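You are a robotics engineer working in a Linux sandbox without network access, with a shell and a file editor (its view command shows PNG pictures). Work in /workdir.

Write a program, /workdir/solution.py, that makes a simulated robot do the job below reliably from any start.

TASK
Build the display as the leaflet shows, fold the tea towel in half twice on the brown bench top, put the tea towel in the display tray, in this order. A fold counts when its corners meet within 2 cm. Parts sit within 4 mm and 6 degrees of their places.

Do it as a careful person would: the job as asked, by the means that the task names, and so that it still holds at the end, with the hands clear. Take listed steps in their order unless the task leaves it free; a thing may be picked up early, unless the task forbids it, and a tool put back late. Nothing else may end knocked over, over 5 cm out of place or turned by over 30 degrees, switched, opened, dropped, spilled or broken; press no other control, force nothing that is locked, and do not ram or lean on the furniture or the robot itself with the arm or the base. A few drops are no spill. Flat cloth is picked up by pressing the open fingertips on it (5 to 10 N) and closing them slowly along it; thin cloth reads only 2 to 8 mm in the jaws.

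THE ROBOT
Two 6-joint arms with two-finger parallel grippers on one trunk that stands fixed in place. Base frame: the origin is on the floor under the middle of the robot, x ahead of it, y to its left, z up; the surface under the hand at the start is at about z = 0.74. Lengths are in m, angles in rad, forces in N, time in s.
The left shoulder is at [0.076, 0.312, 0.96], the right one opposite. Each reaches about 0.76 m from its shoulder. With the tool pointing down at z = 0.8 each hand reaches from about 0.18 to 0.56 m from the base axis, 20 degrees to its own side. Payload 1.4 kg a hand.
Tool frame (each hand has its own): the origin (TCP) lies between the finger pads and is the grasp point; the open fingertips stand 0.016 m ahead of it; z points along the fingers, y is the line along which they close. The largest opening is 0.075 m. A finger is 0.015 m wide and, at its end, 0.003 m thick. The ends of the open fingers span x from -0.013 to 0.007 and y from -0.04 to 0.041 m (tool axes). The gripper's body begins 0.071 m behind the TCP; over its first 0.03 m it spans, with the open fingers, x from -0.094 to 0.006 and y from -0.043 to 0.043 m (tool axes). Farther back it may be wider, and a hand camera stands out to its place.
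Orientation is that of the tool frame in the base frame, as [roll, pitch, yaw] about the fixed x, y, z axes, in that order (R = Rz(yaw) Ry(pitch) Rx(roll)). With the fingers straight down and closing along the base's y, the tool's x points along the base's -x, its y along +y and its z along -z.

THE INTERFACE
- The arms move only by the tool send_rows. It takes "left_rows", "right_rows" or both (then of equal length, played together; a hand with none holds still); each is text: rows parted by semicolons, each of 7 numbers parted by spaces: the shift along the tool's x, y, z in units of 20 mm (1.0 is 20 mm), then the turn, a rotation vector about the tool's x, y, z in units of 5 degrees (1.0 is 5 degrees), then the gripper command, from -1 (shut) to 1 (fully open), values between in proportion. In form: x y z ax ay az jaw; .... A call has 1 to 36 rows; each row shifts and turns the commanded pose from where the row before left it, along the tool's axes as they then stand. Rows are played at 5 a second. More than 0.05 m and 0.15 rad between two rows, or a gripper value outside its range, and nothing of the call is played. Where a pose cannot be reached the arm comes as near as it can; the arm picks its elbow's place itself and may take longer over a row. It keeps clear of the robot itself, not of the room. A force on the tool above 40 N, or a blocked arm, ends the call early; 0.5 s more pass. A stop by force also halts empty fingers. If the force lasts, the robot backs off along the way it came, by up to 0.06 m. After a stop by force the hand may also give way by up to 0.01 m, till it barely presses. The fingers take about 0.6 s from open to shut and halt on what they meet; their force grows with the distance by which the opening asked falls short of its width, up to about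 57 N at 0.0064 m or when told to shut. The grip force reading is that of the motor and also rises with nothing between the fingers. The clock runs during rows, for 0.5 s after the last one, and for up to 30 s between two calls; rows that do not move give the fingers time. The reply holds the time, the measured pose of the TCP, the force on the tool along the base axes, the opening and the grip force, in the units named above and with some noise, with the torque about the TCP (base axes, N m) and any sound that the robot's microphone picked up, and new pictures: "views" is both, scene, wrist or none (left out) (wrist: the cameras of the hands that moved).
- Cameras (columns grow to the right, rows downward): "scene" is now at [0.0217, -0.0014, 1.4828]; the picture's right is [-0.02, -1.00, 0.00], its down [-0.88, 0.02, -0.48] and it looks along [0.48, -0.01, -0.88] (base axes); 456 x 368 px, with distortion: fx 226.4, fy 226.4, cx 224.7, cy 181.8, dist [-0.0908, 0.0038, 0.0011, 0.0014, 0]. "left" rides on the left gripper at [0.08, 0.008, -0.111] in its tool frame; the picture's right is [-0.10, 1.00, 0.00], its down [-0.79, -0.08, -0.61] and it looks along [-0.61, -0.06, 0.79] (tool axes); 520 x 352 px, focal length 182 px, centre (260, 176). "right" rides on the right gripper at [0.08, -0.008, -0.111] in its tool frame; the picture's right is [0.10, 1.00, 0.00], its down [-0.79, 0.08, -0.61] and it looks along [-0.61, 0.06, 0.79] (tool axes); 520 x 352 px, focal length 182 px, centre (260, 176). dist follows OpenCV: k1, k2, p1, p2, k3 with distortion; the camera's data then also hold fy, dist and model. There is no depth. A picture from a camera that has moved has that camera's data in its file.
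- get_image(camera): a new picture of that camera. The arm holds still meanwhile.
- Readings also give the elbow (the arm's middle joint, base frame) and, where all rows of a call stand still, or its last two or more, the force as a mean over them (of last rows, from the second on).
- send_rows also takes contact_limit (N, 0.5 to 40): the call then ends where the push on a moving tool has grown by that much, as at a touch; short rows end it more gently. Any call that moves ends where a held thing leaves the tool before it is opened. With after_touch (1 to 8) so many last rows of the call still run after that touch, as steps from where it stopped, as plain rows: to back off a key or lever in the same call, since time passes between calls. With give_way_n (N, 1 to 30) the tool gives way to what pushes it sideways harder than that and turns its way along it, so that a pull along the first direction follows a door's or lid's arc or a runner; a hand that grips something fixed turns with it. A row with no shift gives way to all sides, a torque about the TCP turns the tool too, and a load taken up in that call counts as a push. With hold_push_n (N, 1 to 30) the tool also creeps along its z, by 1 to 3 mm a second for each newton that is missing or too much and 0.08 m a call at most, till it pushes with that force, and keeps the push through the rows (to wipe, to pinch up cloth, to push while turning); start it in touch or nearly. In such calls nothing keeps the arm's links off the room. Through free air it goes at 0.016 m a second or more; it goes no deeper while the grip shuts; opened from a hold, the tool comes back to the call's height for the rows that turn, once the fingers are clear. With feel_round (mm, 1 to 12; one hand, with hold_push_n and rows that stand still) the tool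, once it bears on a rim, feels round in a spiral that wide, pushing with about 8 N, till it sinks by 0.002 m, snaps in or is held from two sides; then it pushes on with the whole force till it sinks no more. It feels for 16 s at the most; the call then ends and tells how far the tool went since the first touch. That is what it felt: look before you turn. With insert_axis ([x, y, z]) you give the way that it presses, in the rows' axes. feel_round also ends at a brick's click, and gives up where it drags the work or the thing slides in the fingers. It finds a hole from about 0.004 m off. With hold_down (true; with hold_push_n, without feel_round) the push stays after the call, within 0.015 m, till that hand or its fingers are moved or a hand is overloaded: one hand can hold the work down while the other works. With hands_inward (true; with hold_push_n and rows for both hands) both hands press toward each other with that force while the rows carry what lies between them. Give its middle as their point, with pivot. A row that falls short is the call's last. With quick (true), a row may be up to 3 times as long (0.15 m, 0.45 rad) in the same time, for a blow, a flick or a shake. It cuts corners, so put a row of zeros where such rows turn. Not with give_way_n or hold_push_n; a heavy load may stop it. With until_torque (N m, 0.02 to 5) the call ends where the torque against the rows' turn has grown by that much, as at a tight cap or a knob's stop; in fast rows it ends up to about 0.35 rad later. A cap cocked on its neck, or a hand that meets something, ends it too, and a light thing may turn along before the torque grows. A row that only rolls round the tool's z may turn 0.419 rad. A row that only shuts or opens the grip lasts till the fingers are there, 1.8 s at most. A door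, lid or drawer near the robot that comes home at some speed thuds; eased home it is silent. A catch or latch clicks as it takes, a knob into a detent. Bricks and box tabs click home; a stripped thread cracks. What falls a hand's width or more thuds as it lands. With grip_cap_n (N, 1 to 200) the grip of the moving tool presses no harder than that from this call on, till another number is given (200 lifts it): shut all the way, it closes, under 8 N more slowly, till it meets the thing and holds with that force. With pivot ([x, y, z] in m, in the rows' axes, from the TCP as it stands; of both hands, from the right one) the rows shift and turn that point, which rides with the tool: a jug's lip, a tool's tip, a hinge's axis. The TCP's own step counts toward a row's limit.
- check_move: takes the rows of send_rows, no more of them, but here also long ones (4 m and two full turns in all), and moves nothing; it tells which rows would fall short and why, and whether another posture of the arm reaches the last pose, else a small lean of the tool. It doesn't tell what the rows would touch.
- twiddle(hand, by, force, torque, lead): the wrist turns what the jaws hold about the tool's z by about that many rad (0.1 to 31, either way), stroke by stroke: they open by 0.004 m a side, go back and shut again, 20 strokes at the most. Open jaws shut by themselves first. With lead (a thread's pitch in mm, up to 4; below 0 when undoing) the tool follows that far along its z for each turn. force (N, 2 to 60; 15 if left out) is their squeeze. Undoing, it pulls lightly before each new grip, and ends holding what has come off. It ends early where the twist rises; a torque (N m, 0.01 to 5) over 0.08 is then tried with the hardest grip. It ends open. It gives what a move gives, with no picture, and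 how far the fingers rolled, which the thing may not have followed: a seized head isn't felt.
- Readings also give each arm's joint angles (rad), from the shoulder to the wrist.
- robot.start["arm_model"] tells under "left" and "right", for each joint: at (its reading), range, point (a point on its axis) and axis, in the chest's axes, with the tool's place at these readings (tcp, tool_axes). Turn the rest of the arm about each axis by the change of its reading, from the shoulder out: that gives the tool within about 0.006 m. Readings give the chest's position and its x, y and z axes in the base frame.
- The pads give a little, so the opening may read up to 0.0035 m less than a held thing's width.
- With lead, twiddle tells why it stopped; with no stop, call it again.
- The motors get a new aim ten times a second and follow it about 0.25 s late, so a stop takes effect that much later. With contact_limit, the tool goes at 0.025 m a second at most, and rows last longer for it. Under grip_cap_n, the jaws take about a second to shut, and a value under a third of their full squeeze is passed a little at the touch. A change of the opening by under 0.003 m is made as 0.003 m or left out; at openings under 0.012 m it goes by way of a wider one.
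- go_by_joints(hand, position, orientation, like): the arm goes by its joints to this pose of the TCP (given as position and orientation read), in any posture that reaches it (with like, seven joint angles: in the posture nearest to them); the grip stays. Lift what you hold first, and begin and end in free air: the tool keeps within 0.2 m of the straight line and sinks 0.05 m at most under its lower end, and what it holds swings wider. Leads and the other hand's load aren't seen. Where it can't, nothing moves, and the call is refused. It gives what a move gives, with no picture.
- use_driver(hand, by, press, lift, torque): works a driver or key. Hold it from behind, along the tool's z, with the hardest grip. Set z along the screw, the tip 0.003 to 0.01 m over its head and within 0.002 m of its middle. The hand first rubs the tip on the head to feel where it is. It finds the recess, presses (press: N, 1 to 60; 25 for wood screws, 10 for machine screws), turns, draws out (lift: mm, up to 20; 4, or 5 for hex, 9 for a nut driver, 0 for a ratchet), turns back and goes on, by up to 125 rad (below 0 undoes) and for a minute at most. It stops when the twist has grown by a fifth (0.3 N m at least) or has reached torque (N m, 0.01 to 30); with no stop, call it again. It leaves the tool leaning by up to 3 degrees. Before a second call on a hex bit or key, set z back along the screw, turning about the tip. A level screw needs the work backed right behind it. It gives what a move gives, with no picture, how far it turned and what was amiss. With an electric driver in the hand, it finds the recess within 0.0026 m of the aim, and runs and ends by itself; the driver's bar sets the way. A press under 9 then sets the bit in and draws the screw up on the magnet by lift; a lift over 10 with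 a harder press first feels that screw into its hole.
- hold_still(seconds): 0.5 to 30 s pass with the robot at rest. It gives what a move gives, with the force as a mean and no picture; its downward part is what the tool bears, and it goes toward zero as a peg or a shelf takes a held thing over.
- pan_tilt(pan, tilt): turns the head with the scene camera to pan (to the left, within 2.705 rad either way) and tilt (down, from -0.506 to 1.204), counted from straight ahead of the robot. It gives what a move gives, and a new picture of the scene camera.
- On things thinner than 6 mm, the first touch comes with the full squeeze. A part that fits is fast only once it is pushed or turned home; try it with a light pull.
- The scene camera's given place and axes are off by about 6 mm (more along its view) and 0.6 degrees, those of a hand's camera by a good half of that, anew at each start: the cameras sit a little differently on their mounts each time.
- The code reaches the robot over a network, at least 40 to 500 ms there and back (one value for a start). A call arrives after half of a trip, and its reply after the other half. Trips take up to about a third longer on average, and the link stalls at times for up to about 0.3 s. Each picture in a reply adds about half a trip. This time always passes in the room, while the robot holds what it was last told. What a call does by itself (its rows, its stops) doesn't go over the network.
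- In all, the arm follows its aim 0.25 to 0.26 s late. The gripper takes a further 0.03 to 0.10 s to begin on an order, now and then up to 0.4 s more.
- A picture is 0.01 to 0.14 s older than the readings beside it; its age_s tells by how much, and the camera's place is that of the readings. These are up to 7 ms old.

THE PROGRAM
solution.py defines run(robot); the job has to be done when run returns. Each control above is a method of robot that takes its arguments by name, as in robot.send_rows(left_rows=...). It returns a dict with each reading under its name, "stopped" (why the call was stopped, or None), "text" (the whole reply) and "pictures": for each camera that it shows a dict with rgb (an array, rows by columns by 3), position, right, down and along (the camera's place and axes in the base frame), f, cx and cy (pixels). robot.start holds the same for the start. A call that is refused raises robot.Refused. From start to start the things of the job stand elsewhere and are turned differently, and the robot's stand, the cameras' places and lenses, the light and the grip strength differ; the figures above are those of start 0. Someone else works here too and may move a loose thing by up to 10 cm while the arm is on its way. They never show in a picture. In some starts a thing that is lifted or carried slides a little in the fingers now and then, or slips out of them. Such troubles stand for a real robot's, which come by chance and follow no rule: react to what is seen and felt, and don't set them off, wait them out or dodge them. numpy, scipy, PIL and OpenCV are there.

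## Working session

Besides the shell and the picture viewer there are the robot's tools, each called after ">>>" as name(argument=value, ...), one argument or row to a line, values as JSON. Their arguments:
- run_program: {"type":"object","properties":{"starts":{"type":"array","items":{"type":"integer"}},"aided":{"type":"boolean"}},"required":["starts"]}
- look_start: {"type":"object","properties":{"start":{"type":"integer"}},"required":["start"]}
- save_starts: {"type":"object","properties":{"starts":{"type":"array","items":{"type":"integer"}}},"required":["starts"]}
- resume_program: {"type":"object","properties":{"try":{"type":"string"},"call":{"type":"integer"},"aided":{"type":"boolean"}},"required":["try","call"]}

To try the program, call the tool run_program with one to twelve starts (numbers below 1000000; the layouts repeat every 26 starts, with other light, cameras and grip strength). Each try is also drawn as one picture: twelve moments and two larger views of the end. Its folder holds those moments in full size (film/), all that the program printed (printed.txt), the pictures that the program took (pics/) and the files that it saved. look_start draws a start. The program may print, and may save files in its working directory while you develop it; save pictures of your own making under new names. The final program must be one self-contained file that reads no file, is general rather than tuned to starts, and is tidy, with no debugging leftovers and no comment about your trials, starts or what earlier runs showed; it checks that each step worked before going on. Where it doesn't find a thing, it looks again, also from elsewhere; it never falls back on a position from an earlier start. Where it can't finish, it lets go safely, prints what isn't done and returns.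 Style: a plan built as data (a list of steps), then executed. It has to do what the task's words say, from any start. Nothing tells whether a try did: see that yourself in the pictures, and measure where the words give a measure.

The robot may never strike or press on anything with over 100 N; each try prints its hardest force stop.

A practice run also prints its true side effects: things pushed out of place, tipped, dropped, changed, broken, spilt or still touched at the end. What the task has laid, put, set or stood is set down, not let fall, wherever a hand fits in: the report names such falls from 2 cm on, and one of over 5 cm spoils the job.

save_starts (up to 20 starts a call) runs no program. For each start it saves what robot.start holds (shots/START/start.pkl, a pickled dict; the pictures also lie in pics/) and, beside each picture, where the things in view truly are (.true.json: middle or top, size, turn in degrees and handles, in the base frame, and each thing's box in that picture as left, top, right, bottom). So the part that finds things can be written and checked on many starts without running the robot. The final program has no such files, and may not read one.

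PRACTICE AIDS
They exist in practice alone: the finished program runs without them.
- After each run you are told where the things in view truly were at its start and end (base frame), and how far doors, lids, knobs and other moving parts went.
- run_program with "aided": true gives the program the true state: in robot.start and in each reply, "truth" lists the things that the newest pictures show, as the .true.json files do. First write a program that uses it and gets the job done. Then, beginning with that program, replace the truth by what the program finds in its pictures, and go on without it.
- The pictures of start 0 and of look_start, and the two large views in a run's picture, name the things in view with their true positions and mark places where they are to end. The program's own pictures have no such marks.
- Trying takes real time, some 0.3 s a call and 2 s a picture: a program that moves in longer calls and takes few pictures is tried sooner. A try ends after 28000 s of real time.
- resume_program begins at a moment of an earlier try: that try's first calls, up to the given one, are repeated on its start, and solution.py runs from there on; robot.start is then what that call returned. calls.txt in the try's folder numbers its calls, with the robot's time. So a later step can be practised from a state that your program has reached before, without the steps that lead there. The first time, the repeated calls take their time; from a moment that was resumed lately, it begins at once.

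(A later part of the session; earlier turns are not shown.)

>>> run_program(
  starts=[340,342,344,347,348,349,351,353,354,355,356,359],
  aided=true,
)

```text
start 340: the program ran to its end; ended at 1444 s after 733 calls; force stops 0; side effects: none; picture: runs/064_start340/film.png
truly, at the start (base frame, m): display tray middle [0.507, -0.542, 0.754], turned 55.0 degrees; sign post middle [0.467, 0.33, 0.799], turned 172.0 degrees; sign post middle [0.46, 0.286, 0.799], turned 172.0 degrees; dark green sign middle [0.323, 0.237, 0.765], turned -122.0 degrees; cream label block middle [0.66, 0.181, 0.763], turned 156.0 degrees; little woven hoop middle [0.451, 0.221, 0.788], turned -98.0 degrees; tea towel middle [0.445, -0.09, 0.741], its own corners [[0.279, -0.323, 0.741], [0.596, -0.327, 0.745], [0.604, 0.135, 0.741], [0.287, 0.138, 0.741]], 100% lying open; brown bench top top [0.63, -0.1, 0.74], turned -90.0 degrees; display tray top [0.517, -0.549, 0.745], turned 55.0 degrees; post block middle [0.458, 0.271, 0.751], turned -98.0 degrees
truly, at the end (base frame, m): display tray middle [0.347, -0.017, 0.754], turned 180.0 degrees; tea towel middle [0.345, 0.001, 0.751], its own corners [[0.43, -0.1, 0.746], [0.429, -0.086, 0.757], [0.429, -0.102, 0.748], [0.434, -0.098, 0.747]], 26% lying open; brown bench top top [0.63, -0.1, 0.74], turned -90.0 degrees
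4:26 5:49 6:117 7:174 8:255    313 False 1,5,-2.5 1,-4,1.9 12,-6,5.7 -7,-11,3.5 -2,-16,0.7 -3,-17,-0.1
9:342 10:424  true True  D p 59,150,47 /0 | p -61,149,47 /0 | s -1,150,107 0/0 | l 0,149,23 0/0 | h -1,150,158 1/0
11:443 12:465 13:479  w 2.4 5.6 L0.3 s125  571 F1 W9 1,-7 -3,-7 t20 0.53
15:571 16:585  w 7.7 3.0 L0.8 s125  630 F2 W16 -9,4 0,15 -2,-3 7,7 t42 0.27 0321
18:630 19:644 20:687  w 3.7 3.8 L-0.2 s0  722 S W18 -4,-2 0,16 1,-14 5,3 t40 0.26
  in tray [14. 17.]
21:722 22:723  true True23:728   D p 60,150,47 /0 | p -60,151,47 /0 | s -0,151,107 0/0 | l -0,151,23 0/0 | h -0,151,158 0/0
calls 733 sim 1444s real 1720s cpu 147s

start 342: the program ran to its end; ended at 1871 s after 840 calls; force stops 0; side effects: none; picture: runs/064_start342/film.png
truly, at the start (base frame, m): display tray middle [0.487, -0.455, 0.754], turned 38.0 degrees; sign post middle [0.514, 0.461, 0.799], turned 179.0 degrees; sign post middle [0.513, 0.416, 0.799], turned 179.0 degrees; dark green sign middle [0.467, 0.554, 0.765], turned -179.0 degrees; cream label block middle [0.303, 0.294, 0.763], turned -129.0 degrees; little woven hoop middle [0.512, 0.351, 0.788], turned -91.0 degrees; tea towel middle [0.474, -0.019, 0.741], its own corners [[0.286, -0.234, 0.741], [0.6, -0.27, 0.745], [0.655, 0.188, 0.741], [0.34, 0.224, 0.741]], 100% lying open; brown bench top top [0.63, 0.0, 0.74], turned -90.0 degrees; display tray top [0.494, -0.464, 0.745], turned 38.0 degrees; post block middle [0.513, 0.401, 0.751], turned -91.0 degrees
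truly, at the end (base frame, m): display tray middle [0.343, 0.005, 0.754], turned 175.0 degrees; tea towel middle [0.344, 0.018, 0.751], its own corners [[0.403, -0.101, 0.746], [0.393, -0.087, 0.756], [0.402, -0.099, 0.749], [0.4, -0.1, 0.748]], 25% lying open; post block middle [0.51, 0.4, 0.751], turned -90.0 degrees
4:26 5:46    104 False -4,-3,-2.5 5,3,-1.3 28,9,1.2 33,14,0.2 34,28,-2.9
6:135 7:188    238 False -0,-6,-1.2 0,5,-0.3 3,15,-1.5 2,16,0.3 1,15,-0.5
8:266 9:332    430 False -4,0,-13.8 2,-3,0.5 4,15,-1.1 3,18,-3.2 0,18,-2.8 1,16,-3.5
   515 False -0,-1,-23.1 -2,-4,-0.4 4,17,-1.7 -8,32,-15.3
 [523 left lead 4]10:567  true True  D p 60,149,47 /0 | p -60,150,47 /0 | s -0,150,107 0/0 | l 1,150,23 0/0 | h 1,150,158 1/0
11:583 12:604 13:618  w 2.3 2.3 L0.3 s125  677 F1 W6 0,-5 -2,-3 t19 0.54
15:677 16:691  w 1.9 2.3 L0.8 s125  736 F2 W43 -6,-2 -33,2 36,2 9,6 t34 0.27 0321
18:736 19:750 20:794  w 3.4 4.6 L-0.2 s0  829 S W19 3,-1 -9,12 10,-14 -2,-1 t43 0.25
  in tray [31. 30.]
21:829 22:830  true True23:835   D s -0,151,107 1/0 | l -1,150,23 0/0 | h -0,151,158 1/0
calls 840 sim 1871s real 2191s cpu 197s

start 344: the program ran to its end; ended at 1342 s after 627 calls; force stops 0; side effects: none; picture: runs/064_start344/film.png
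truly, at the start (base frame, m): display tray middle [0.566, -0.542, 0.754], turned 91.0 degrees; sign post middle [0.453, 0.36, 0.799], turned -161.0 degrees; sign post middle [0.467, 0.318, 0.799], turned -161.0 degrees; dark green sign middle [0.306, 0.239, 0.765], turned -30.0 degrees; cream label block middle [0.62, 0.25, 0.763], turned 62.0 degrees; little woven hoop middle [0.488, 0.256, 0.788], turned -71.0 degrees; tea towel middle [0.412, -0.098, 0.741], its own corners [[0.236, -0.323, 0.741], [0.552, -0.341, 0.745], [0.582, 0.119, 0.741], [0.265, 0.137, 0.741]], 100% lying open; brown bench top top [0.58, -0.1, 0.74], turned -90.0 degrees; display tray top [0.578, -0.542, 0.745], turned 91.0 degrees; post block middle [0.472, 0.303, 0.751], turned -71.0 degrees
truly, at the end (base frame, m): display tray middle [0.284, -0.009, 0.754], turned 177.0 degrees; tea towel middle [0.286, 0.002, 0.75], its own corners [[0.352, -0.111, 0.746], [0.359, -0.1, 0.755], [0.355, -0.105, 0.749], [0.365, -0.112, 0.747]], 27% lying open; brown bench top top [0.58, -0.1, 0.74], turned -90.0 degrees; post block middle [0.471, 0.303, 0.751], turned -73.0 degrees
4:26 5:48 6:114 7:171 8:230 9:291 10:351  true True  D p 59,149,47 /0 | p -61,149,47 /0 | s -1,150,107 0/0 | l 0,150,23 0/0 | h -1,150,158 0/0
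11:367 12:389 13:403  w 2.2 2.4 L0.3 s125  462 F1 W7 -1,-4 -2,-4 t19 0.54
15:462 16:476  w 2.0 3.6 L0.6 s125  531 F2 W26 -11,8 -3,9 -12,-16 -4,-14 t30 0.28 0321
18:531 19:545 20:580  w 2.7 3.2 L-0.2 s0  616 S W15 -13,1 4,4 -7,-10 10,-7 t34 0.27
  in tray [25. 22.]
21:616 22:617  true True23:622   D p 60,150,47 /0 | s -1,150,107 1/0 | l -1,150,23 0/0 | h -1,150,158 1/0
calls 627 sim 1342s real 1549s cpu 130s

start 347: the program ran to its end; ended at 1718 s after 763 calls; force stops 0; side effects: none; picture: runs/064_start347/film.png
truly, at the start (base frame, m): display tray middle [0.337, -0.321, 0.754], turned -95.0 degrees; sign post middle [0.419, 0.512, 0.799], turned -150.0 degrees; sign post middle [0.441, 0.473, 0.799], turned -150.0 degrees; dark green sign middle [0.247, 0.535, 0.765], turned 173.0 degrees; cream label block middle [0.482, 0.305, 0.763], turned 180.0 degrees; little woven hoop middle [0.473, 0.416, 0.788], turned -60.0 degrees; tea towel middle [0.345, 0.06, 0.741], its own corners [[0.179, -0.173, 0.741], [0.496, -0.177, 0.745], [0.504, 0.285, 0.741], [0.187, 0.288, 0.741]], 100% lying open; brown bench top top [0.53, 0.05, 0.74], turned -90.0 degrees; display tray top [0.325, -0.32, 0.745], turned -95.0 degrees; post block middle [0.448, 0.46, 0.751], turned -60.0 degrees
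truly, at the end (base frame, m): post block middle [0.444, 0.457, 0.751], turned -64.0 degrees
4:24 5:46 6:114 7:173 8:229 9:294 10:357  true True  D p 61,149,47 /0 | p -60,150,47 /0 | s 0,150,107 0/0 | l 1,150,23 -1/0 | h 1,150,158 -1/0
11:376 12:395 13:409  w 2.4 2.4 L0.3 s125  469 F1 W10 1,-7 6,-7 t17 0.54
15:469 16:483  w 7.2 2.4 L0.8 s125  528 F2 W19 -17,1 -16,0 -2,-7 -1,-8 t45 0.27 0321
18:528 19:542 20:584  w 3.1 2.2 L-0.3 s0Trouble when trying to lay the towel in the tray: the fingers have not caught all plies
 w 4.8 3.1 L-0.3 s0  649 S W41 -39,14 -40,4 0,3 -1,-7 t54 0.24
  in tray [-109.    4.]
21:649 Trouble when trying to set the tray clear of the robot: the tray is not to be found
Trouble when trying to set the tray clear of the robot: the tray is not to be found
Trouble when trying to set the tray clear of the robot: the tray is not to be found
Trouble when trying to set the tray clear of the robot: the tray is not to be found
22:753  true True23:758   D p 59,151,47 /0 | p -60,150,47 /0 | s -0,150,107 1/0 | l -1,150,23 1/0 | h 0,151,158 0/0
calls 763 sim 1718s real 1992s cpu 197s

start 348: the program ran to its end; ended at 1316 s after 667 calls; force stops 0; side effects: none; picture: runs/064_start348/film.png
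truly, at the start (base frame, m): display tray middle [0.45, -0.376, 0.754], turned -89.0 degrees; sign post middle [0.483, 0.507, 0.799], turned -142.0 degrees; sign post middle [0.511, 0.472, 0.799], turned -142.0 degrees; dark green sign middle [0.341, 0.399, 0.765], turned -24.0 degrees; cream label block middle [0.305, 0.569, 0.763], turned -94.0 degrees; little woven hoop middle [0.551, 0.421, 0.788], turned -52.0 degrees; tea towel middle [0.414, 0.072, 0.741], its own corners [[0.237, -0.153, 0.741], [0.553, -0.172, 0.745], [0.584, 0.288, 0.741], [0.268, 0.308, 0.741]], 100% lying open; brown bench top top [0.58, 0.05, 0.74], turned -90.0 degrees; display tray top [0.438, -0.376, 0.745], turned -89.0 degrees; post block middle [0.52, 0.46, 0.751], turned -52.0 degrees
truly, at the end (base frame, m): display tray middle [0.323, -0.017, 0.754], turned -180.0 degrees; tea towel middle [0.318, 0.003, 0.75], its own corners [[0.398, -0.103, 0.746], [0.398, -0.099, 0.754], [0.406, -0.092, 0.749], [0.4, -0.099, 0.747]], 26% lying open; brown bench top top [0.58, 0.05, 0.74], turned -90.0 degrees; post block middle [0.519, 0.461, 0.751], turned -51.0 degrees
4:26 5:45    103 False -6,-2,-2.1 1,3,-5.0 8,4,-4.7 8,4,-1.5 6,6,-1.0 4,6,-1.8 4,6,-2.2
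6:132 7:194 8:256 9:323 10:387  true True  D p 59,151,47 /0 | p -61,149,47 /0 | s -1,151,107 1/0 | l -1,150,23 1/0 | h -1,151,158 0/0
11:404 12:423 13:437  w 2.2 2.6 L0.3 s125  496 F1 W6 0,-3 -3,-2 t19 0.52
15:496 16:510  w 3.3 7.4 L0.8 s125  563 F2 W11 -10,-2 -4,2 -5,-1 1,3 t33 0.28 0321
18:563 19:577 20:621  w 3.3 3.0 L-0.5 s0  656 S W13 -2,-3 -8,-7 0,-3 -6,-7 t41 0.26
  in tray [19.  7.]
21:656 22:657  true True23:662   D p 59,151,47 /0 | s -1,152,107 0/0 | l -1,151,23 0/0 | h -1,152,158 0/0
calls 667 sim 1316s real 1640s cpu 138s

start 349: the program ran to its end; ended at 1531 s after 794 calls; force stops 0; side effects: none; picture: runs/064_start349/film.png
truly, at the start (base frame, m): display tray middle [0.382, -0.369, 0.754], turned -12.0 degrees; sign post middle [0.555, 0.518, 0.799], turned 155.0 degrees; sign post middle [0.536, 0.478, 0.799], turned 155.0 degrees; dark green sign middle [0.31, 0.403, 0.765], turned 147.0 degrees; cream label block middle [0.331, 0.539, 0.763], turned 43.0 degrees; little woven hoop middle [0.508, 0.419, 0.788], turned -115.0 degrees; tea towel middle [0.447, 0.047, 0.741], its own corners [[0.239, -0.149, 0.741], [0.548, -0.215, 0.745], [0.648, 0.236, 0.741], [0.337, 0.302, 0.741]], 100% lying open; brown bench top top [0.58, 0.05, 0.74], turned -90.0 degrees; display tray top [0.379, -0.38, 0.745], turned -12.0 degrees; post block middle [0.529, 0.464, 0.751], turned -115.0 degrees
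truly, at the end (base frame, m): display tray middle [0.315, -0.012, 0.754], turned 177.0 degrees; tea towel middle [0.311, -0.005, 0.754], its own corners [[0.349, -0.124, 0.746], [0.373, -0.113, 0.751], [0.396, -0.107, 0.746], [0.36, -0.118, 0.746]], 26% lying open; brown bench top top [0.58, 0.05, 0.74], turned -90.0 degrees
4:24 5:45    103 False -7,-4,-2.2 3,3,-1.0 26,9,0.9 35,11,3.7 33,24,-1.4
Trouble when trying to fit the label: the label cannot be led to its place
6:150    206 False 2,-7,-1.6 1,1,0.0 4,10,-0.7 2,9,2.1 3,8,-0.6 2,7,-0.9
   227 False 2,7,-0.9 1,-7,-4.4 0,-0,-1.7 2,7,-4.5 2,9,-0.8 2,7,-3.7 2,8,-4.0
   273 False -4,-2,-16.7 1,-3,-3.3 1,1,-0.7 2,7,-2.6 1,8,0.2 2,7,-3.1 1,7,-3.4
7:300    355 False -4,1,-0.8 -5,10,-1.8 -3,14,0.5 0,19,-0.7 -1,19,-1.6
8:384 9:449 10:510  true True  D p 61,150,47 /0 | p -60,150,47 /0 | s 1,149,107 0/0 | l -0,150,23 -1/0 | h 1,149,158 0/0
11:527 12:546  [551 left lead 3]13:563  w 2.4 2.4 L0.3 s125  622 F1 W8 1,-6 4,-6 t17 0.54
15:622 16:636  w 2.0 3.2 L0.8 s125  689 F2 W35 9,-1 -10,-3 -16,2 -35,0 t37 0.28 0231
18:689 19:703 20:748  w 4.3 4.1 L-0.5 s0  783 S W49 -11,-6 -23,-6 -24,-10 -36,-10 t53 0.26
  in tray [23. 41.]
21:783 22:784  true True23:789   D p 60,150,47 /0 | s 1,150,107 0/0 | l 0,151,23 0/0 | h 1,150,158 0/0
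calls 794 sim 1531s real 1835s cpu 158s

start 351: the program ran to its end; ended at 1777 s after 847 calls; force stops 0; side effects: none; picture: runs/064_start351/film.png
truly, at the start (base frame, m): display tray middle [0.436, -0.398, 0.754], turned -71.0 degrees; sign post middle [0.541, 0.426, 0.799], turned 166.0 degrees; sign post middle [0.53, 0.383, 0.799], turned 166.0 degrees; dark green sign middle [0.302, 0.331, 0.765], turned -21.0 degrees; cream label block middle [0.275, 0.471, 0.763], turned -106.0 degrees; little woven hoop middle [0.514, 0.32, 0.788], turned -104.0 degrees; tea towel middle [0.395, 0.01, 0.741], its own corners [[0.229, -0.223, 0.741], [0.546, -0.227, 0.745], [0.554, 0.235, 0.741], [0.237, 0.238, 0.741]], 100% lying open; brown bench top top [0.58, 0.0, 0.74], turned -90.0 degrees; display tray top [0.425, -0.402, 0.745], turned -71.0 degrees; post block middle [0.526, 0.368, 0.751], turned -104.0 degrees
truly, at the end (base frame, m): display tray middle [0.315, 0.003, 0.754], turned 176.0 degrees; tea towel middle [0.317, 0.025, 0.752], its own corners [[0.386, -0.074, 0.746], [0.372, -0.094, 0.754], [0.398, -0.081, 0.747], [0.401, -0.078, 0.746]], 27% lying open; brown bench top top [0.58, 0.0, 0.74], turned -90.0 degrees; post block middle [0.526, 0.367, 0.751], turned -105.0 degrees
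4:24 5:46    99 False -5,-3,-2.8 6,4,-2.6 29,10,0.5 36,13,1.9 36,24,-1.5
6:129    180 False -2,-2,-0.6 -2,-0,-0.1 -1,0,-1.1 -1,1,-0.1 -1,1,-0.3
   200 False -1,1,-0.3 -0,-8,-0.0 1,2,0.4 2,13,0.9 3,14,1.2 3,13,0.4
7:228 8:288 Trouble when trying to fit the sign: the sign has slipped in the fingers
 [338 left lead 3] [340 left lead 3]Trouble when trying to fit the sign: the left hand missed the sign
   392 False -0,5,-3.8 -5,-6,-4.0 8,-6,-0.5 0,-8,0.4 2,-8,-0.6 3,-8,-1.0
9:466 10:527  true True  D p 61,149,47 /0 | p -59,150,47 /0 | s 1,150,107 0/0 | l 2,150,23 -1/0 | h 1,150,158 0/0
11:541 12:560 13:574  w 2.4 5.7 L0.3 s125  633 F1 W8 -1,-7 -1,-6 t18 0.53
15:633 16:647  w 2.6 2.4 L0.8 s125  700 F2 W28 -17,5 -25,-4 9,13 1,4 t37 0.27 0321
18:700 19:714 20:757  w 3.7 4.0 L-0.3 s0  792 S W34 -15,4 -26,-12 14,20 3,3 t42 0.27
  in tray [20. 18.]
21:792 22:793  true False true False true FalseTrouble when trying to check the display: the display does not stand true
 true True23:842   D p 61,150,47 /0 | s 1,150,107 0/0 | l 1,150,23 0/0 | h 1,150,158 1/0
calls 847 sim 1777s real 2103s cpu 180s

start 353: the program ran to its end; ended at 1417 s after 677 calls; force stops 0; side effects: none; picture: runs/064_start353/film.png
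truly, at the start (base frame, m): display tray middle [0.479, -0.342, 0.754], turned 103.0 degrees; sign post middle [0.522, 0.522, 0.799], turned -154.0 degrees; sign post middle [0.542, 0.481, 0.799], turned -154.0 degrees; dark green sign middle [0.443, 0.622, 0.765], turned -165.0 degrees; cream label block middle [0.369, 0.465, 0.763], turned -140.0 degrees; little woven hoop middle [0.571, 0.423, 0.788], turned -64.0 degrees; tea towel middle [0.395, 0.11, 0.741], its own corners [[0.229, -0.123, 0.741], [0.546, -0.127, 0.745], [0.554, 0.335, 0.741], [0.237, 0.338, 0.741]], 100% lying open; brown bench top top [0.58, 0.1, 0.74], turned -90.0 degrees; display tray top [0.491, -0.339, 0.745], turned 103.0 degrees; post block middle [0.549, 0.468, 0.751], turned -64.0 degrees
truly, at the end (base frame, m): display tray middle [0.323, -0.016, 0.754], turned -178.0 degrees; tea towel middle [0.316, 0.01, 0.752], its own corners [[0.405, -0.086, 0.746], [0.392, -0.088, 0.755], [0.402, -0.095, 0.746], [0.383, -0.097, 0.746]], 27% lying open; brown bench top top [0.58, 0.1, 0.74], turned -90.0 degrees; post block middle [0.548, 0.468, 0.751], turned -65.0 degrees
4:26 5:43 6:110 7:172 8:233 9:299 10:360  true True  D p 60,150,47 /0 | p -60,149,47 /0 | s -0,150,107 0/0 | l -0,150,23 0/0 | h 1,150,158 1/0
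11:377 12:398 13:412  w 2.3 3.0 L0.3 s125  503 F1 W11 0,-9 -5,-9 t21 0.53
15:503 16:517  w 1.7 2.6 L0.8 s125  562 F2 W34 -22,13 -5,12 -29,-4 -12,-6 t41 0.26 0231
18:562 19:577 20:617  w 2.3 2.3 L-0.5 s0  652 S W24 22,11 -10,7 13,2 -19,-2 t45 0.27
  in tray [30. 10.]
21:652 22:653  true False true True23:672   D p 59,150,47 /0 | p -60,150,47 /0 | s 0,150,107 0/0 | l -1,150,23 0/0 | h -1,149,158 0/0
calls 677 sim 1417s real 1662s cpu 165s

start 354: the program ran to its end; ended at 1411 s after 702 calls; force stops 0; side effects: none; picture: runs/064_start354/film.png
truly, at the start (base frame, m): display tray middle [0.428, -0.381, 0.754], turned 16.0 degrees; sign post middle [0.52, 0.468, 0.799], turned 164.0 degrees; sign post middle [0.507, 0.425, 0.799], turned 164.0 degrees; dark green sign middle [0.249, 0.408, 0.765], turned -88.0 degrees; cream label block middle [0.395, 0.372, 0.763], turned 174.0 degrees; little woven hoop middle [0.489, 0.363, 0.788], turned -106.0 degrees; tea towel middle [0.384, 0.043, 0.741], its own corners [[0.23, -0.198, 0.741], [0.547, -0.186, 0.745], [0.532, 0.275, 0.741], [0.215, 0.263, 0.741]], 100% lying open; brown bench top top [0.58, 0.05, 0.74], turned -90.0 degrees; display tray top [0.431, -0.392, 0.745], turned 16.0 degrees; post block middle [0.503, 0.411, 0.751], turned -106.0 degrees
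truly, at the end (base frame, m): display tray middle [0.32, -0.015, 0.754], turned 180.0 degrees; tea towel middle [0.314, -0.001, 0.751], its own corners [[0.392, -0.1, 0.746], [0.389, -0.11, 0.753], [0.399, -0.104, 0.749], [0.392, -0.095, 0.748]], 26% lying open; post block middle [0.506, 0.411, 0.751], turned -105.0 degrees
4:26 5:43    99 False -5,-3,-3.3 8,5,-2.3 34,9,0.5 42,14,2.6 42,26,-1.1
6:129 7:191 8:248    307 False -1,4,-2.5 -3,-7,-2.7 7,-7,-1.7 0,-10,-1.3 1,-10,-2.2 2,-9,-3.4
9:336 10:425  true True  D p 61,149,47 /0 | p -59,150,47 /0 | s -0,151,107 0/1 | l 2,150,23 -1/0 | h 1,152,158 0/1
11:443 12:462 13:476  w 2.3 2.3 L0.3 s125  536 F1 W7 1,-4 -3,-4 t18 0.53
15:536 16:550  w 4.7 6.2 L0.8 s125  596 F2 W11 -11,3 -4,5 -5,-2 2,0 t32 0.27 0321
18:596 19:610 20:654  w 2.7 4.3 L-0.5 s0  691 S W16 0,-5 -10,-6 3,9 -7,8 t34 0.26
  in tray [29. 19.]
21:691 22:692  true True23:697   D p 60,150,47 /0 | p -60,151,47 /0 | s 1,151,107 0/0 | l -0,151,23 0/0 | h 1,152,158 0/0
calls 702 sim 1411s real 1792s cpu 153s

start 355: the program ran to its end; ended at 1338 s after 670 calls; force stops 0; side effects: none; picture: runs/064_start355/film.png
truly, at the start (base frame, m): display tray middle [0.548, -0.372, 0.754], turned 111.0 degrees; sign post middle [0.598, 0.485, 0.799], turned 165.0 degrees; sign post middle [0.586, 0.441, 0.799], turned 165.0 degrees; dark green sign middle [0.453, 0.442, 0.765], turned 59.0 degrees; cream label block middle [0.331, 0.499, 0.763], turned 0.0 degrees; little woven hoop middle [0.568, 0.379, 0.788], turned -105.0 degrees; tea towel middle [0.445, 0.06, 0.741], its own corners [[0.279, -0.173, 0.741], [0.596, -0.177, 0.745], [0.604, 0.285, 0.741], [0.287, 0.288, 0.741]], 100% lying open; brown bench top top [0.63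, 0.05, 0.74], turned -90.0 degrees; display tray top [0.56, -0.368, 0.745], turned 111.0 degrees; post block middle [0.582, 0.427, 0.751], turned -105.0 degrees
truly, at the end (base frame, m): display tray middle [0.271, -0.035, 0.754], turned 177.0 degrees; tea towel middle [0.275, -0.029, 0.752], its own corners [[0.343, -0.134, 0.746], [0.342, -0.134, 0.756], [0.339, -0.142, 0.748], [0.346, -0.136, 0.748]], 26% lying open; brown bench top top [0.63, 0.05, 0.74], turned -90.0 degrees; post block middle [0.583, 0.427, 0.751], turned -106.0 degrees
4:26 5:44 6:110 7:191 8:251 Trouble when trying to fit the sign: something has left the left hand
9:331 10:394  true True  D p 60,150,47 /0 | p -60,150,47 /0 | s 0,149,107 0/0 | l 0,150,23 0/0 | h 0,149,158 1/0
11:411 12:433 13:447  w 2.3 2.7 L0.3 s125  506 F1 W5 0,-3 -1,-3 t19 0.52
15:506 16:520  w 7.0 4.3 L0.8 s125  566 F2 W10 -6,1 -3,6 -2,-1 1,4 t46 0.26 0321
18:566 19:580 20:623  w 3.5 2.7 L-0.5 s0  659 S W11 -2,2 3,7 1,0 6,5 t45 0.26
  in tray [29. 33.]
21:659 22:660  true True23:665   D p 60,150,47 /0 | s 1,149,107 0/0 | l 0,151,23 0/0 | h 0,150,158 0/0
calls 670 sim 1338s real 1699s cpu 161s

start 356: the program ran to its end; ended at 2322 s after 1063 calls; force stops 0; side effects: none; picture: runs/064_start356/film.png
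truly, at the start (base frame, m): display tray middle [0.515, -0.532, 0.754], turned 43.0 degrees; sign post middle [0.532, 0.305, 0.799], turned -174.0 degrees; sign post middle [0.537, 0.26, 0.799], turned -174.0 degrees; dark green sign middle [0.395, 0.237, 0.765], turned 15.0 degrees; cream label block middle [0.375, 0.328, 0.763], turned -142.0 degrees; little woven hoop middle [0.543, 0.195, 0.788], turned -84.0 degrees; tea towel middle [0.445, -0.09, 0.741], its own corners [[0.279, -0.323, 0.741], [0.596, -0.327, 0.745], [0.604, 0.135, 0.741], [0.287, 0.138, 0.741]], 100% lying open; brown bench top top [0.63, -0.1, 0.74], turned -90.0 degrees; display tray top [0.523, -0.541, 0.745], turned 43.0 degrees; post block middle [0.538, 0.245, 0.751], turned -84.0 degrees
truly, at the end (base frame, m): display tray middle [0.374, -0.545, 0.754], turned -2.0 degrees; sign post middle [0.534, 0.26, 0.799], turned -173.0 degrees; little woven hoop middle [0.542, 0.195, 0.788], turned -83.0 degrees; tea towel middle [0.445, -0.09, 0.741], its own corners [[0.28, -0.323, 0.741], [0.596, -0.327, 0.745], [0.604, 0.135, 0.741], [0.287, 0.138, 0.741]], 100% lying open; brown bench top top [0.63, -0.1, 0.74], turned -90.0 degrees; post block middle [0.536, 0.245, 0.751], turned -83.0 degrees
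 False 1,13,-2.7 0,-3,-0.9 3,10,1.3 4,19,-0.7 2,20,0.5 2,19,-1.5 2,19,-1.9
   472 False 2,19,-1.9 0,-4,-1.4 0,3,0.8 2,13,-1.4 2,14,0.2 1,12,-2.5 0,12,-2.8
   491 False 0,12,-2.8 1,-3,-1.9 1,3,0.0 3,12,-2.1 2,13,-0.6 2,12,-3.1 1,12,-3.2
   509 False 1,12,-3.2 -0,-5,-1.5 -0,1,-0.1 2,7,-1.6 1,7,-0.2 1,6,-2.6 1,6,-2.9
   526 False 1,6,-2.9 0,-5,-1.6 1,2,0.1 2,10,-1.5 2,11,-0.1 1,9,-2.1 1,10,-2.4
   545 False 1,10,-2.4 -0,-7,-1.6 1,1,0.8 2,7,-1.1 2,7,0.2 2,7,-2.1 1,6,-2.1
   564 False 1,6,-2.1 -0,-7,-1.6 3,2,0.8 2,5,-1.5 2,5,0.0 1,4,-1.9 -0,3,-2.7
   604 False -9,-1,-20.0 0,-4,-1.6 -0,2,0.3 1,9,-1.4 1,10,-0.1 1,9,-2.6 0,9,-2.5
   621 False 0,9,-2.5 -1,-3,-1.9 -1,2,-0.4 1,9,-1.1 0,10,0.4 0,8,-2.2 0,8,-2.5
   640 False 0,8,-2.5 0,-5,0.1 -0,3,2.1 3,9,-0.0 2,9,1.1 2,8,-1.2 2,8,-1.4
Trouble when trying to fit the first post: the first post does not get to its place
   658 False 2,8,-1.4 -0,-3,-1.6 0,2,0.7 2,6,-1.2 0,6,0.4 0,5,-1.8 0,5,-2.1
   677 False 0,5,-2.1 1,-3,-1.4 1,2,0.3 2,7,-0.8 2,7,0.6 1,6,-2.0 1,6,-2.3
   696 False 1,6,-2.3 1,-4,-1.0 2,6,0.9 2,11,-1.0 2,11,0.3 2,10,-2.1 2,10,-2.3
   713 False 2,10,-2.3 0,-4,-1.8 0,2,-0.3 1,7,-1.3 2,7,0.2 1,6,-2.3 0,6,-2.6
   732 False 0,6,-2.6 1,-4,-1.6 1,2,-0.1 2,8,-1.3 2,9,0.4 2,7,-1.9 1,7,-2.2
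   751 False 1,7,-2.2 1,-3,-1.1 3,9,0.9 4,17,-0.9 2,18,0.6 2,17,-1.8 2,17,-2.1
   770 False 2,17,-2.1 0,-5,-1.8 3,7,2.6 3,13,-0.6 2,14,0.5 2,13,-1.6 2,13,-1.8
   787 False 2,13,-1.8 -0,-3,-1.4 1,11,0.8 2,17,-1.3 1,18,0.1 1,17,-2.3 1,17,-2.6
   804 False 1,17,-2.6 0,-3,-0.9 -0,2,1.0 1,8,-1.1 1,9,0.5 1,7,-2.0 1,7,-2.3
   822 False 1,7,-2.3 -0,-6,0.1 0,0,2.0 3,9,-0.3 2,9,0.7 2,9,-1.5 2,8,-1.6
   839 False 2,8,-1.6 1,-1,-1.2 2,12,2.4 2,18,-0.8 2,19,0.5 2,17,-1.8 1,18,-2.1
   856 False 1,18,-2.1 1,-3,-0.2 0,5,1.8 3,16,-1.0 3,17,0.9 3,15,-1.4 3,16,-1.7
   875 False 3,16,-1.7 1,-3,-1.4 3,10,1.9 3,17,-1.1 1,17,0.0 1,16,-2.4 1,16,-2.7
   894 False 1,16,-2.7 -0,-6,0.0 1,2,1.8 3,10,-0.8 2,10,1.2 2,9,-1.3 3,9,-1.6
Trouble when trying to fit the first post: the first post does not get to its place
   914 False 3,9,-1.6 1,-7,-1.5 -0,0,0.2 1,3,-1.7 1,3,0.2 0,2,-2.3 -0,1,-2.4
   952 False 10,15,-24.5 1,-2,-0.8 5,15,4.3 3,20,-0.2 2,21,0.7 2,20,-1.2 2,20,-1.6
   1029 False 11,11,-27.8 -0,-2,-2.1 -2,4,-4.0 -1,6,-2.7 -0,7,-11.6 -0,7,-16.2 -0,7,-16.6
Trouble when trying to fit the first post: no way to get the first post to its place
Trouble when trying to fit the first post: the first post is not to be found
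calls 1063 sim 2322s real 2657s cpu 259s

start 359: the program ran to its end; ended at 1458 s after 737 calls; force stops 0; side effects: none; picture: runs/064_start359/film.png
truly, at the start (base frame, m): display tray middle [0.417, -0.504, 0.754], turned -8.0 degrees; sign post middle [0.447, 0.349, 0.799], turned -168.0 degrees; sign post middle [0.457, 0.305, 0.799], turned -168.0 degrees; dark green sign middle [0.373, 0.46, 0.765], turned -90.0 degrees; cream label block middle [0.344, 0.268, 0.763], turned 34.0 degrees; little woven hoop middle [0.47, 0.242, 0.788], turned -78.0 degrees; tea towel middle [0.379, -0.048, 0.741], its own corners [[0.192, -0.264, 0.741], [0.507, -0.298, 0.745], [0.559, 0.16, 0.741], [0.244, 0.194, 0.741]], 100% lying open; brown bench top top [0.58, -0.05, 0.74], turned -90.0 degrees; display tray top [0.415, -0.516, 0.745], turned -8.0 degrees; post block middle [0.46, 0.291, 0.751], turned -78.0 degrees
truly, at the end (base frame, m): display tray middle [0.321, 0.001, 0.754], turned 177.0 degrees; tea towel middle [0.322, 0.023, 0.754], its own corners [[0.407, -0.065, 0.746], [0.373, -0.093, 0.751], [0.389, -0.092, 0.746], [0.407, -0.063, 0.748]], 26% lying open; brown bench top top [0.58, -0.05, 0.74], turned -90.0 degrees; post block middle [0.46, 0.291, 0.751], turned -80.0 degrees
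4:26 5:47 6:111 7:168    242 False -17,-2,-35.4 -2,-7,-0.7 -2,1,0.1 1,9,-0.9 0,10,1.8 1,9,0.6
8:331 9:395 10:454  true True  D p 60,150,47 /0 | p -60,150,47 /0 | s 0,152,107 0/0 | l 0,150,23 0/0 | h 0,152,158 0/1
11:471 12:492 13:506  w 2.3 2.3 L0.3 s125  565 F1 W9 -2,-6 -3,-7 t19 0.54
15:565 16:579  w 5.1 2.3 L0.8 s125  624 F2 W24 -24,-2 -15,8 -9,-4 0,6 t38 0.28 0321
18:624 19:638 20:676  w 3.1 3.1 L-0.3 s0  712 S W45 0,-2 -16,-1 33,27 17,28 t44 0.26
  in tray [32. 19.]
21:712 22:713  true False true True23:732   D p 61,150,47 /0 | s 2,151,107 0/0 | l 1,150,23 0/0 | h 2,151,158 0/0
calls 737 sim 1458s real 1824s cpu 167s
```

```bash
cd /workdir; head -c 2600 runs/064_start356/printed.txt; cat ov.py | head -50
```

```text
4:26 5:47    100 False -5,-4,-2.5 6,2,-0.8 27,10,0.7 36,14,2.7 35,28,-0.7
6:131    181 False 1,-5,-1.1 -1,0,-2.3 -1,2,-2.7 -2,3,-1.1 -1,2,-1.5
   199 False -1,2,-1.5 0,-2,-1.1 -1,0,-2.0 -1,-1,-2.2 -2,-0,-0.2 -1,-1,-0.8
   218 False -1,-1,-0.8 0,-3,-1.1 0,2,0.3 2,9,-1.8 1,11,-0.7 1,10,-3.1 1,10,-3.3
   235 False 1,10,-3.3 1,-3,-1.3 3,9,0.6 3,19,-1.2 3,20,0.0 2,19,-2.4 2,19,-2.6
   252 False 2,19,-2.6 1,-2,-0.8 5,14,2.1 3,22,-1.0 3,23,0.2 3,22,-2.1 1,21,-2.6
   271 False 1,21,-2.6 1,-4,-0.1 1,3,1.6 4,10,-0.8 3,11,0.6 3,10,-1.5 3,10,-1.8
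   290 False 3,10,-1.8 -1,-7,-1.4 -1,1,-0.2 1,6,-1.5 -0,8,-0.6 -0,7,-2.7 -0,7,-3.1
   309 False -0,7,-3.1 -1,-6,-1.4 -1,1,0.4 1,8,-1.5 -0,10,-0.5 -1,8,-2.6 -1,8,-2.8
   327 False -1,8,-2.8 -0,-4,-1.7 -0,1,0.1 2,9,-1.1 1,11,-0.0 0,9,-2.5 -0,9,-2.9
   345 False -0,9,-2.9 1,-3,-1.0 1,3,0.9 2,10,-1.2 1,12,-0.1 -0,10,-2.9 -0,10,-3.1
   364 False -0,10,-3.1 1,-3,-1.5 1,2,0.6 2,11,-1.3 1,13,-0.1 1,12,-2.4 1,12,-2.8
   381 False 1,12,-2.8 0,-4,-1.7 -0,2,-0.3 2,12,-1.3 0,14,-0.1 -1,12,-2.4 -1,12,-2.7
Trouble when trying to fit the first post: the first post does not get to its place
   399 False -1,12,-2.7 0,-4,-1.1 0,3,0.8 2,12,-0.9 1,13,0.3 1,13,-2.3 1,12,-2.8
   417 False 1,12,-2.8 0,-2,-1.9 1,10,0.7 2,18,-1.6 1,19,-0.1 1,18,-2.7 1,18,-3.1
   435 False 1,18,-3.1 1,-3,-1.1 0,4,1.0 2,14,-1.1 1,14,0.4 1,13,-2.4 1,13,-2.7
   454 False 1,13,-2.7 0,-3,-0.9 3,10,1.3 4,19,-0.7 2,20,0.5 2,19,-1.5 2,19,-1.9
   472 False 2,19,-1.9 0,-4,-1.4 0,3,0.8 2,13,-1.4 2,14,0.2 1,12,-2.5 0,12,-2.8
   491 False 0,12,-2.8 1,-3,-1.9 1,3,0.0 3,12,-2.1 2,13,-0.6 2,12,-3.1 1,12,-3.2
   509 False 1,12,-3.2 -0,-5,-1.5 -0,1,-0.1 2,7,-1.6 1,7,-0.2 1,6,-2.6 1,6,-2.9
   526 False 1,6,-2.9 0,-5,-1.6 1,2,0.1 2,10,-1.5 2,11,-0.1 1,9,-2.1 1,10,-2.4
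   545 False 1,10,-2.4 -0,-7,-1.6 1,1,0.8 2,7,-1.1 2,7,0.2 2,7,-2.1 1,6,-2.1
   564 False 1,6,-2.1 -0,-7,-1.6 3,2,0.8 2,5,-1.5 2,5,0.0 1,4,-1.9 -0,3,-2.7
   604 False -9,-1,-20.0 0,-4,-1.6 -0,2,0.3 1,9,-1.4 1,10,-0.1 1,9,-2.6 0,9,-2.5
   621 False 0,9,-2.5 -1,-3,-1.9 -1,2,-0.4 1,9,-1.1 0,10,0.4 0,8,-2.2 0,8,-2.5
   640 False 0,8,-2.5 0,-5,0.1 -0,3,2.1 3,9,-0.0 2,9,1.1 2,8,-1.2 2,8,-1.4
Trouble when trying to fit the first post: the first post does not get to its place
   658 False 2,8,-1.4 -0,-3,-1.6 0,2,0.7 2,6,-1.2 0,6,0.4 0,5,-1.8 0,5,-2.1
   677 False 0,5,-2.1 1,-3,-1.4 1,2,0.3 2,7,-0.8 2,7,0.6 1,6,-2.0 1,6,-2.3
   696 False 1,6,-2.3 1,-4,-1.0 2,6,0.9 2,11,-1.0 2,11,0.3 2,10,-2.1 2,10,-2.3
   713 False 2,10,-2.3 0,-4,-1.8 0,2,-0.3 1,7,-1.3 2,7,0.2 1,6,-2.3 0,6,-2.6
   732 False 0,6,-2.6 1,-4,-1.6 1,2,-0.1 2,8,-1.3 2,9,"""ov.py RUN cols scale n[:x0,y0,x1,y1]...  (n = call number, or a-b range); no n: list notes. RAW=1: no overlay"""
from lib import *
import os
SH={'leaflet':LEAFLET,'tray':TRAY,'post block':BLOCK,'sign':SIGN,'label':LABEL,'hoop':HOOP,'first post':POST,'second post':POST}
class Cam: pass
def load(run): return pickle.load(open(sorted(glob.glob(f'runs/{run}*/log.pkl'))[0],'rb'))
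def view_of(e):
    c=Cam();c.T=e['T'];return View(dict(rgb=e['rgb'],f=e['f'][0],fy=e['f'][1],cx=e['centre'][0]+.5,cy=e['centre'][1]+.5,dist=e['dist']),c)
def draw(e,scale,crop=None):
    v=view_of(e);im=cv2.resize(e['rgb'][:,:,::-1],None,fx=scale,fy=scale,interpolation=cv2.INTER_CUBIC)
    if not os.environ.get('RAW'):
        for name,T in e['things'].items():
            P,_=SH[name].outline(apply(inv(T),v.T[:3,3]));uv=v.project(apply(T,P))
            for p in np.rint((uv[v.shows(uv)]+.5)*scale-.5).astype(int): cv2.circle(im,tuple(map(int,p)),int(scale>1.9),(0,255,0),-1)
        for pts in (e.get('extra') or []):
            uv=v.project(np.atleast_2d(pts))
            for p in np.rint((uv[v.shows(uv)]+.5)*scale-.5).astype(int): cv2.circle(im,tuple(map(int,p)),1,(0,0,255),-1)
    if e['cam']!='scene': im=im[::-1,::-1]
    if crop: x0,y0,x1,y1=[int(c*scale) for c in crop];im=im[y0:y1,x0:x1]
    im=im.copy();cv2.putText(im,'%d %s'%(e['n'],e['cam']),(3,12),0,0.45,(0,0,255),1);return im
if __name__=='__main__':
    if len(sys.argv)<=3:
        lo,hi=map(int,sys.argv[2].split('-')) if len(sys.argv)>2 else (0,9999)
        for e in load(sys.argv[1]):
            if lo<=e['n']<=hi: print(e['n'],e['cam'][0],'; '.join(str(x if isinstance(x,str) else x[:2]) for x in e['notes']))
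        sys.exit()
    ims=[]
    for run in sys.argv[1].split(','):
        L=load(run)
        for a in sys.argv[4:]:
            a,*c=a.split(':');crop=list(map(int,c[0].split(','))) if c else None
            if a.startswith('L'): sel=L[-int(a[1:]):][:1]
            else: lo,hi=(list(map(int,a.split('-')))*2)[:2];sel=[e for e in L if lo<=e['n']<=hi]
            ims+=[draw(e,float(sys.argv[3]),crop) for e in sel]
    cv2.imwrite('v/a.png',grid(ims,int(sys.argv[2]),1))
```

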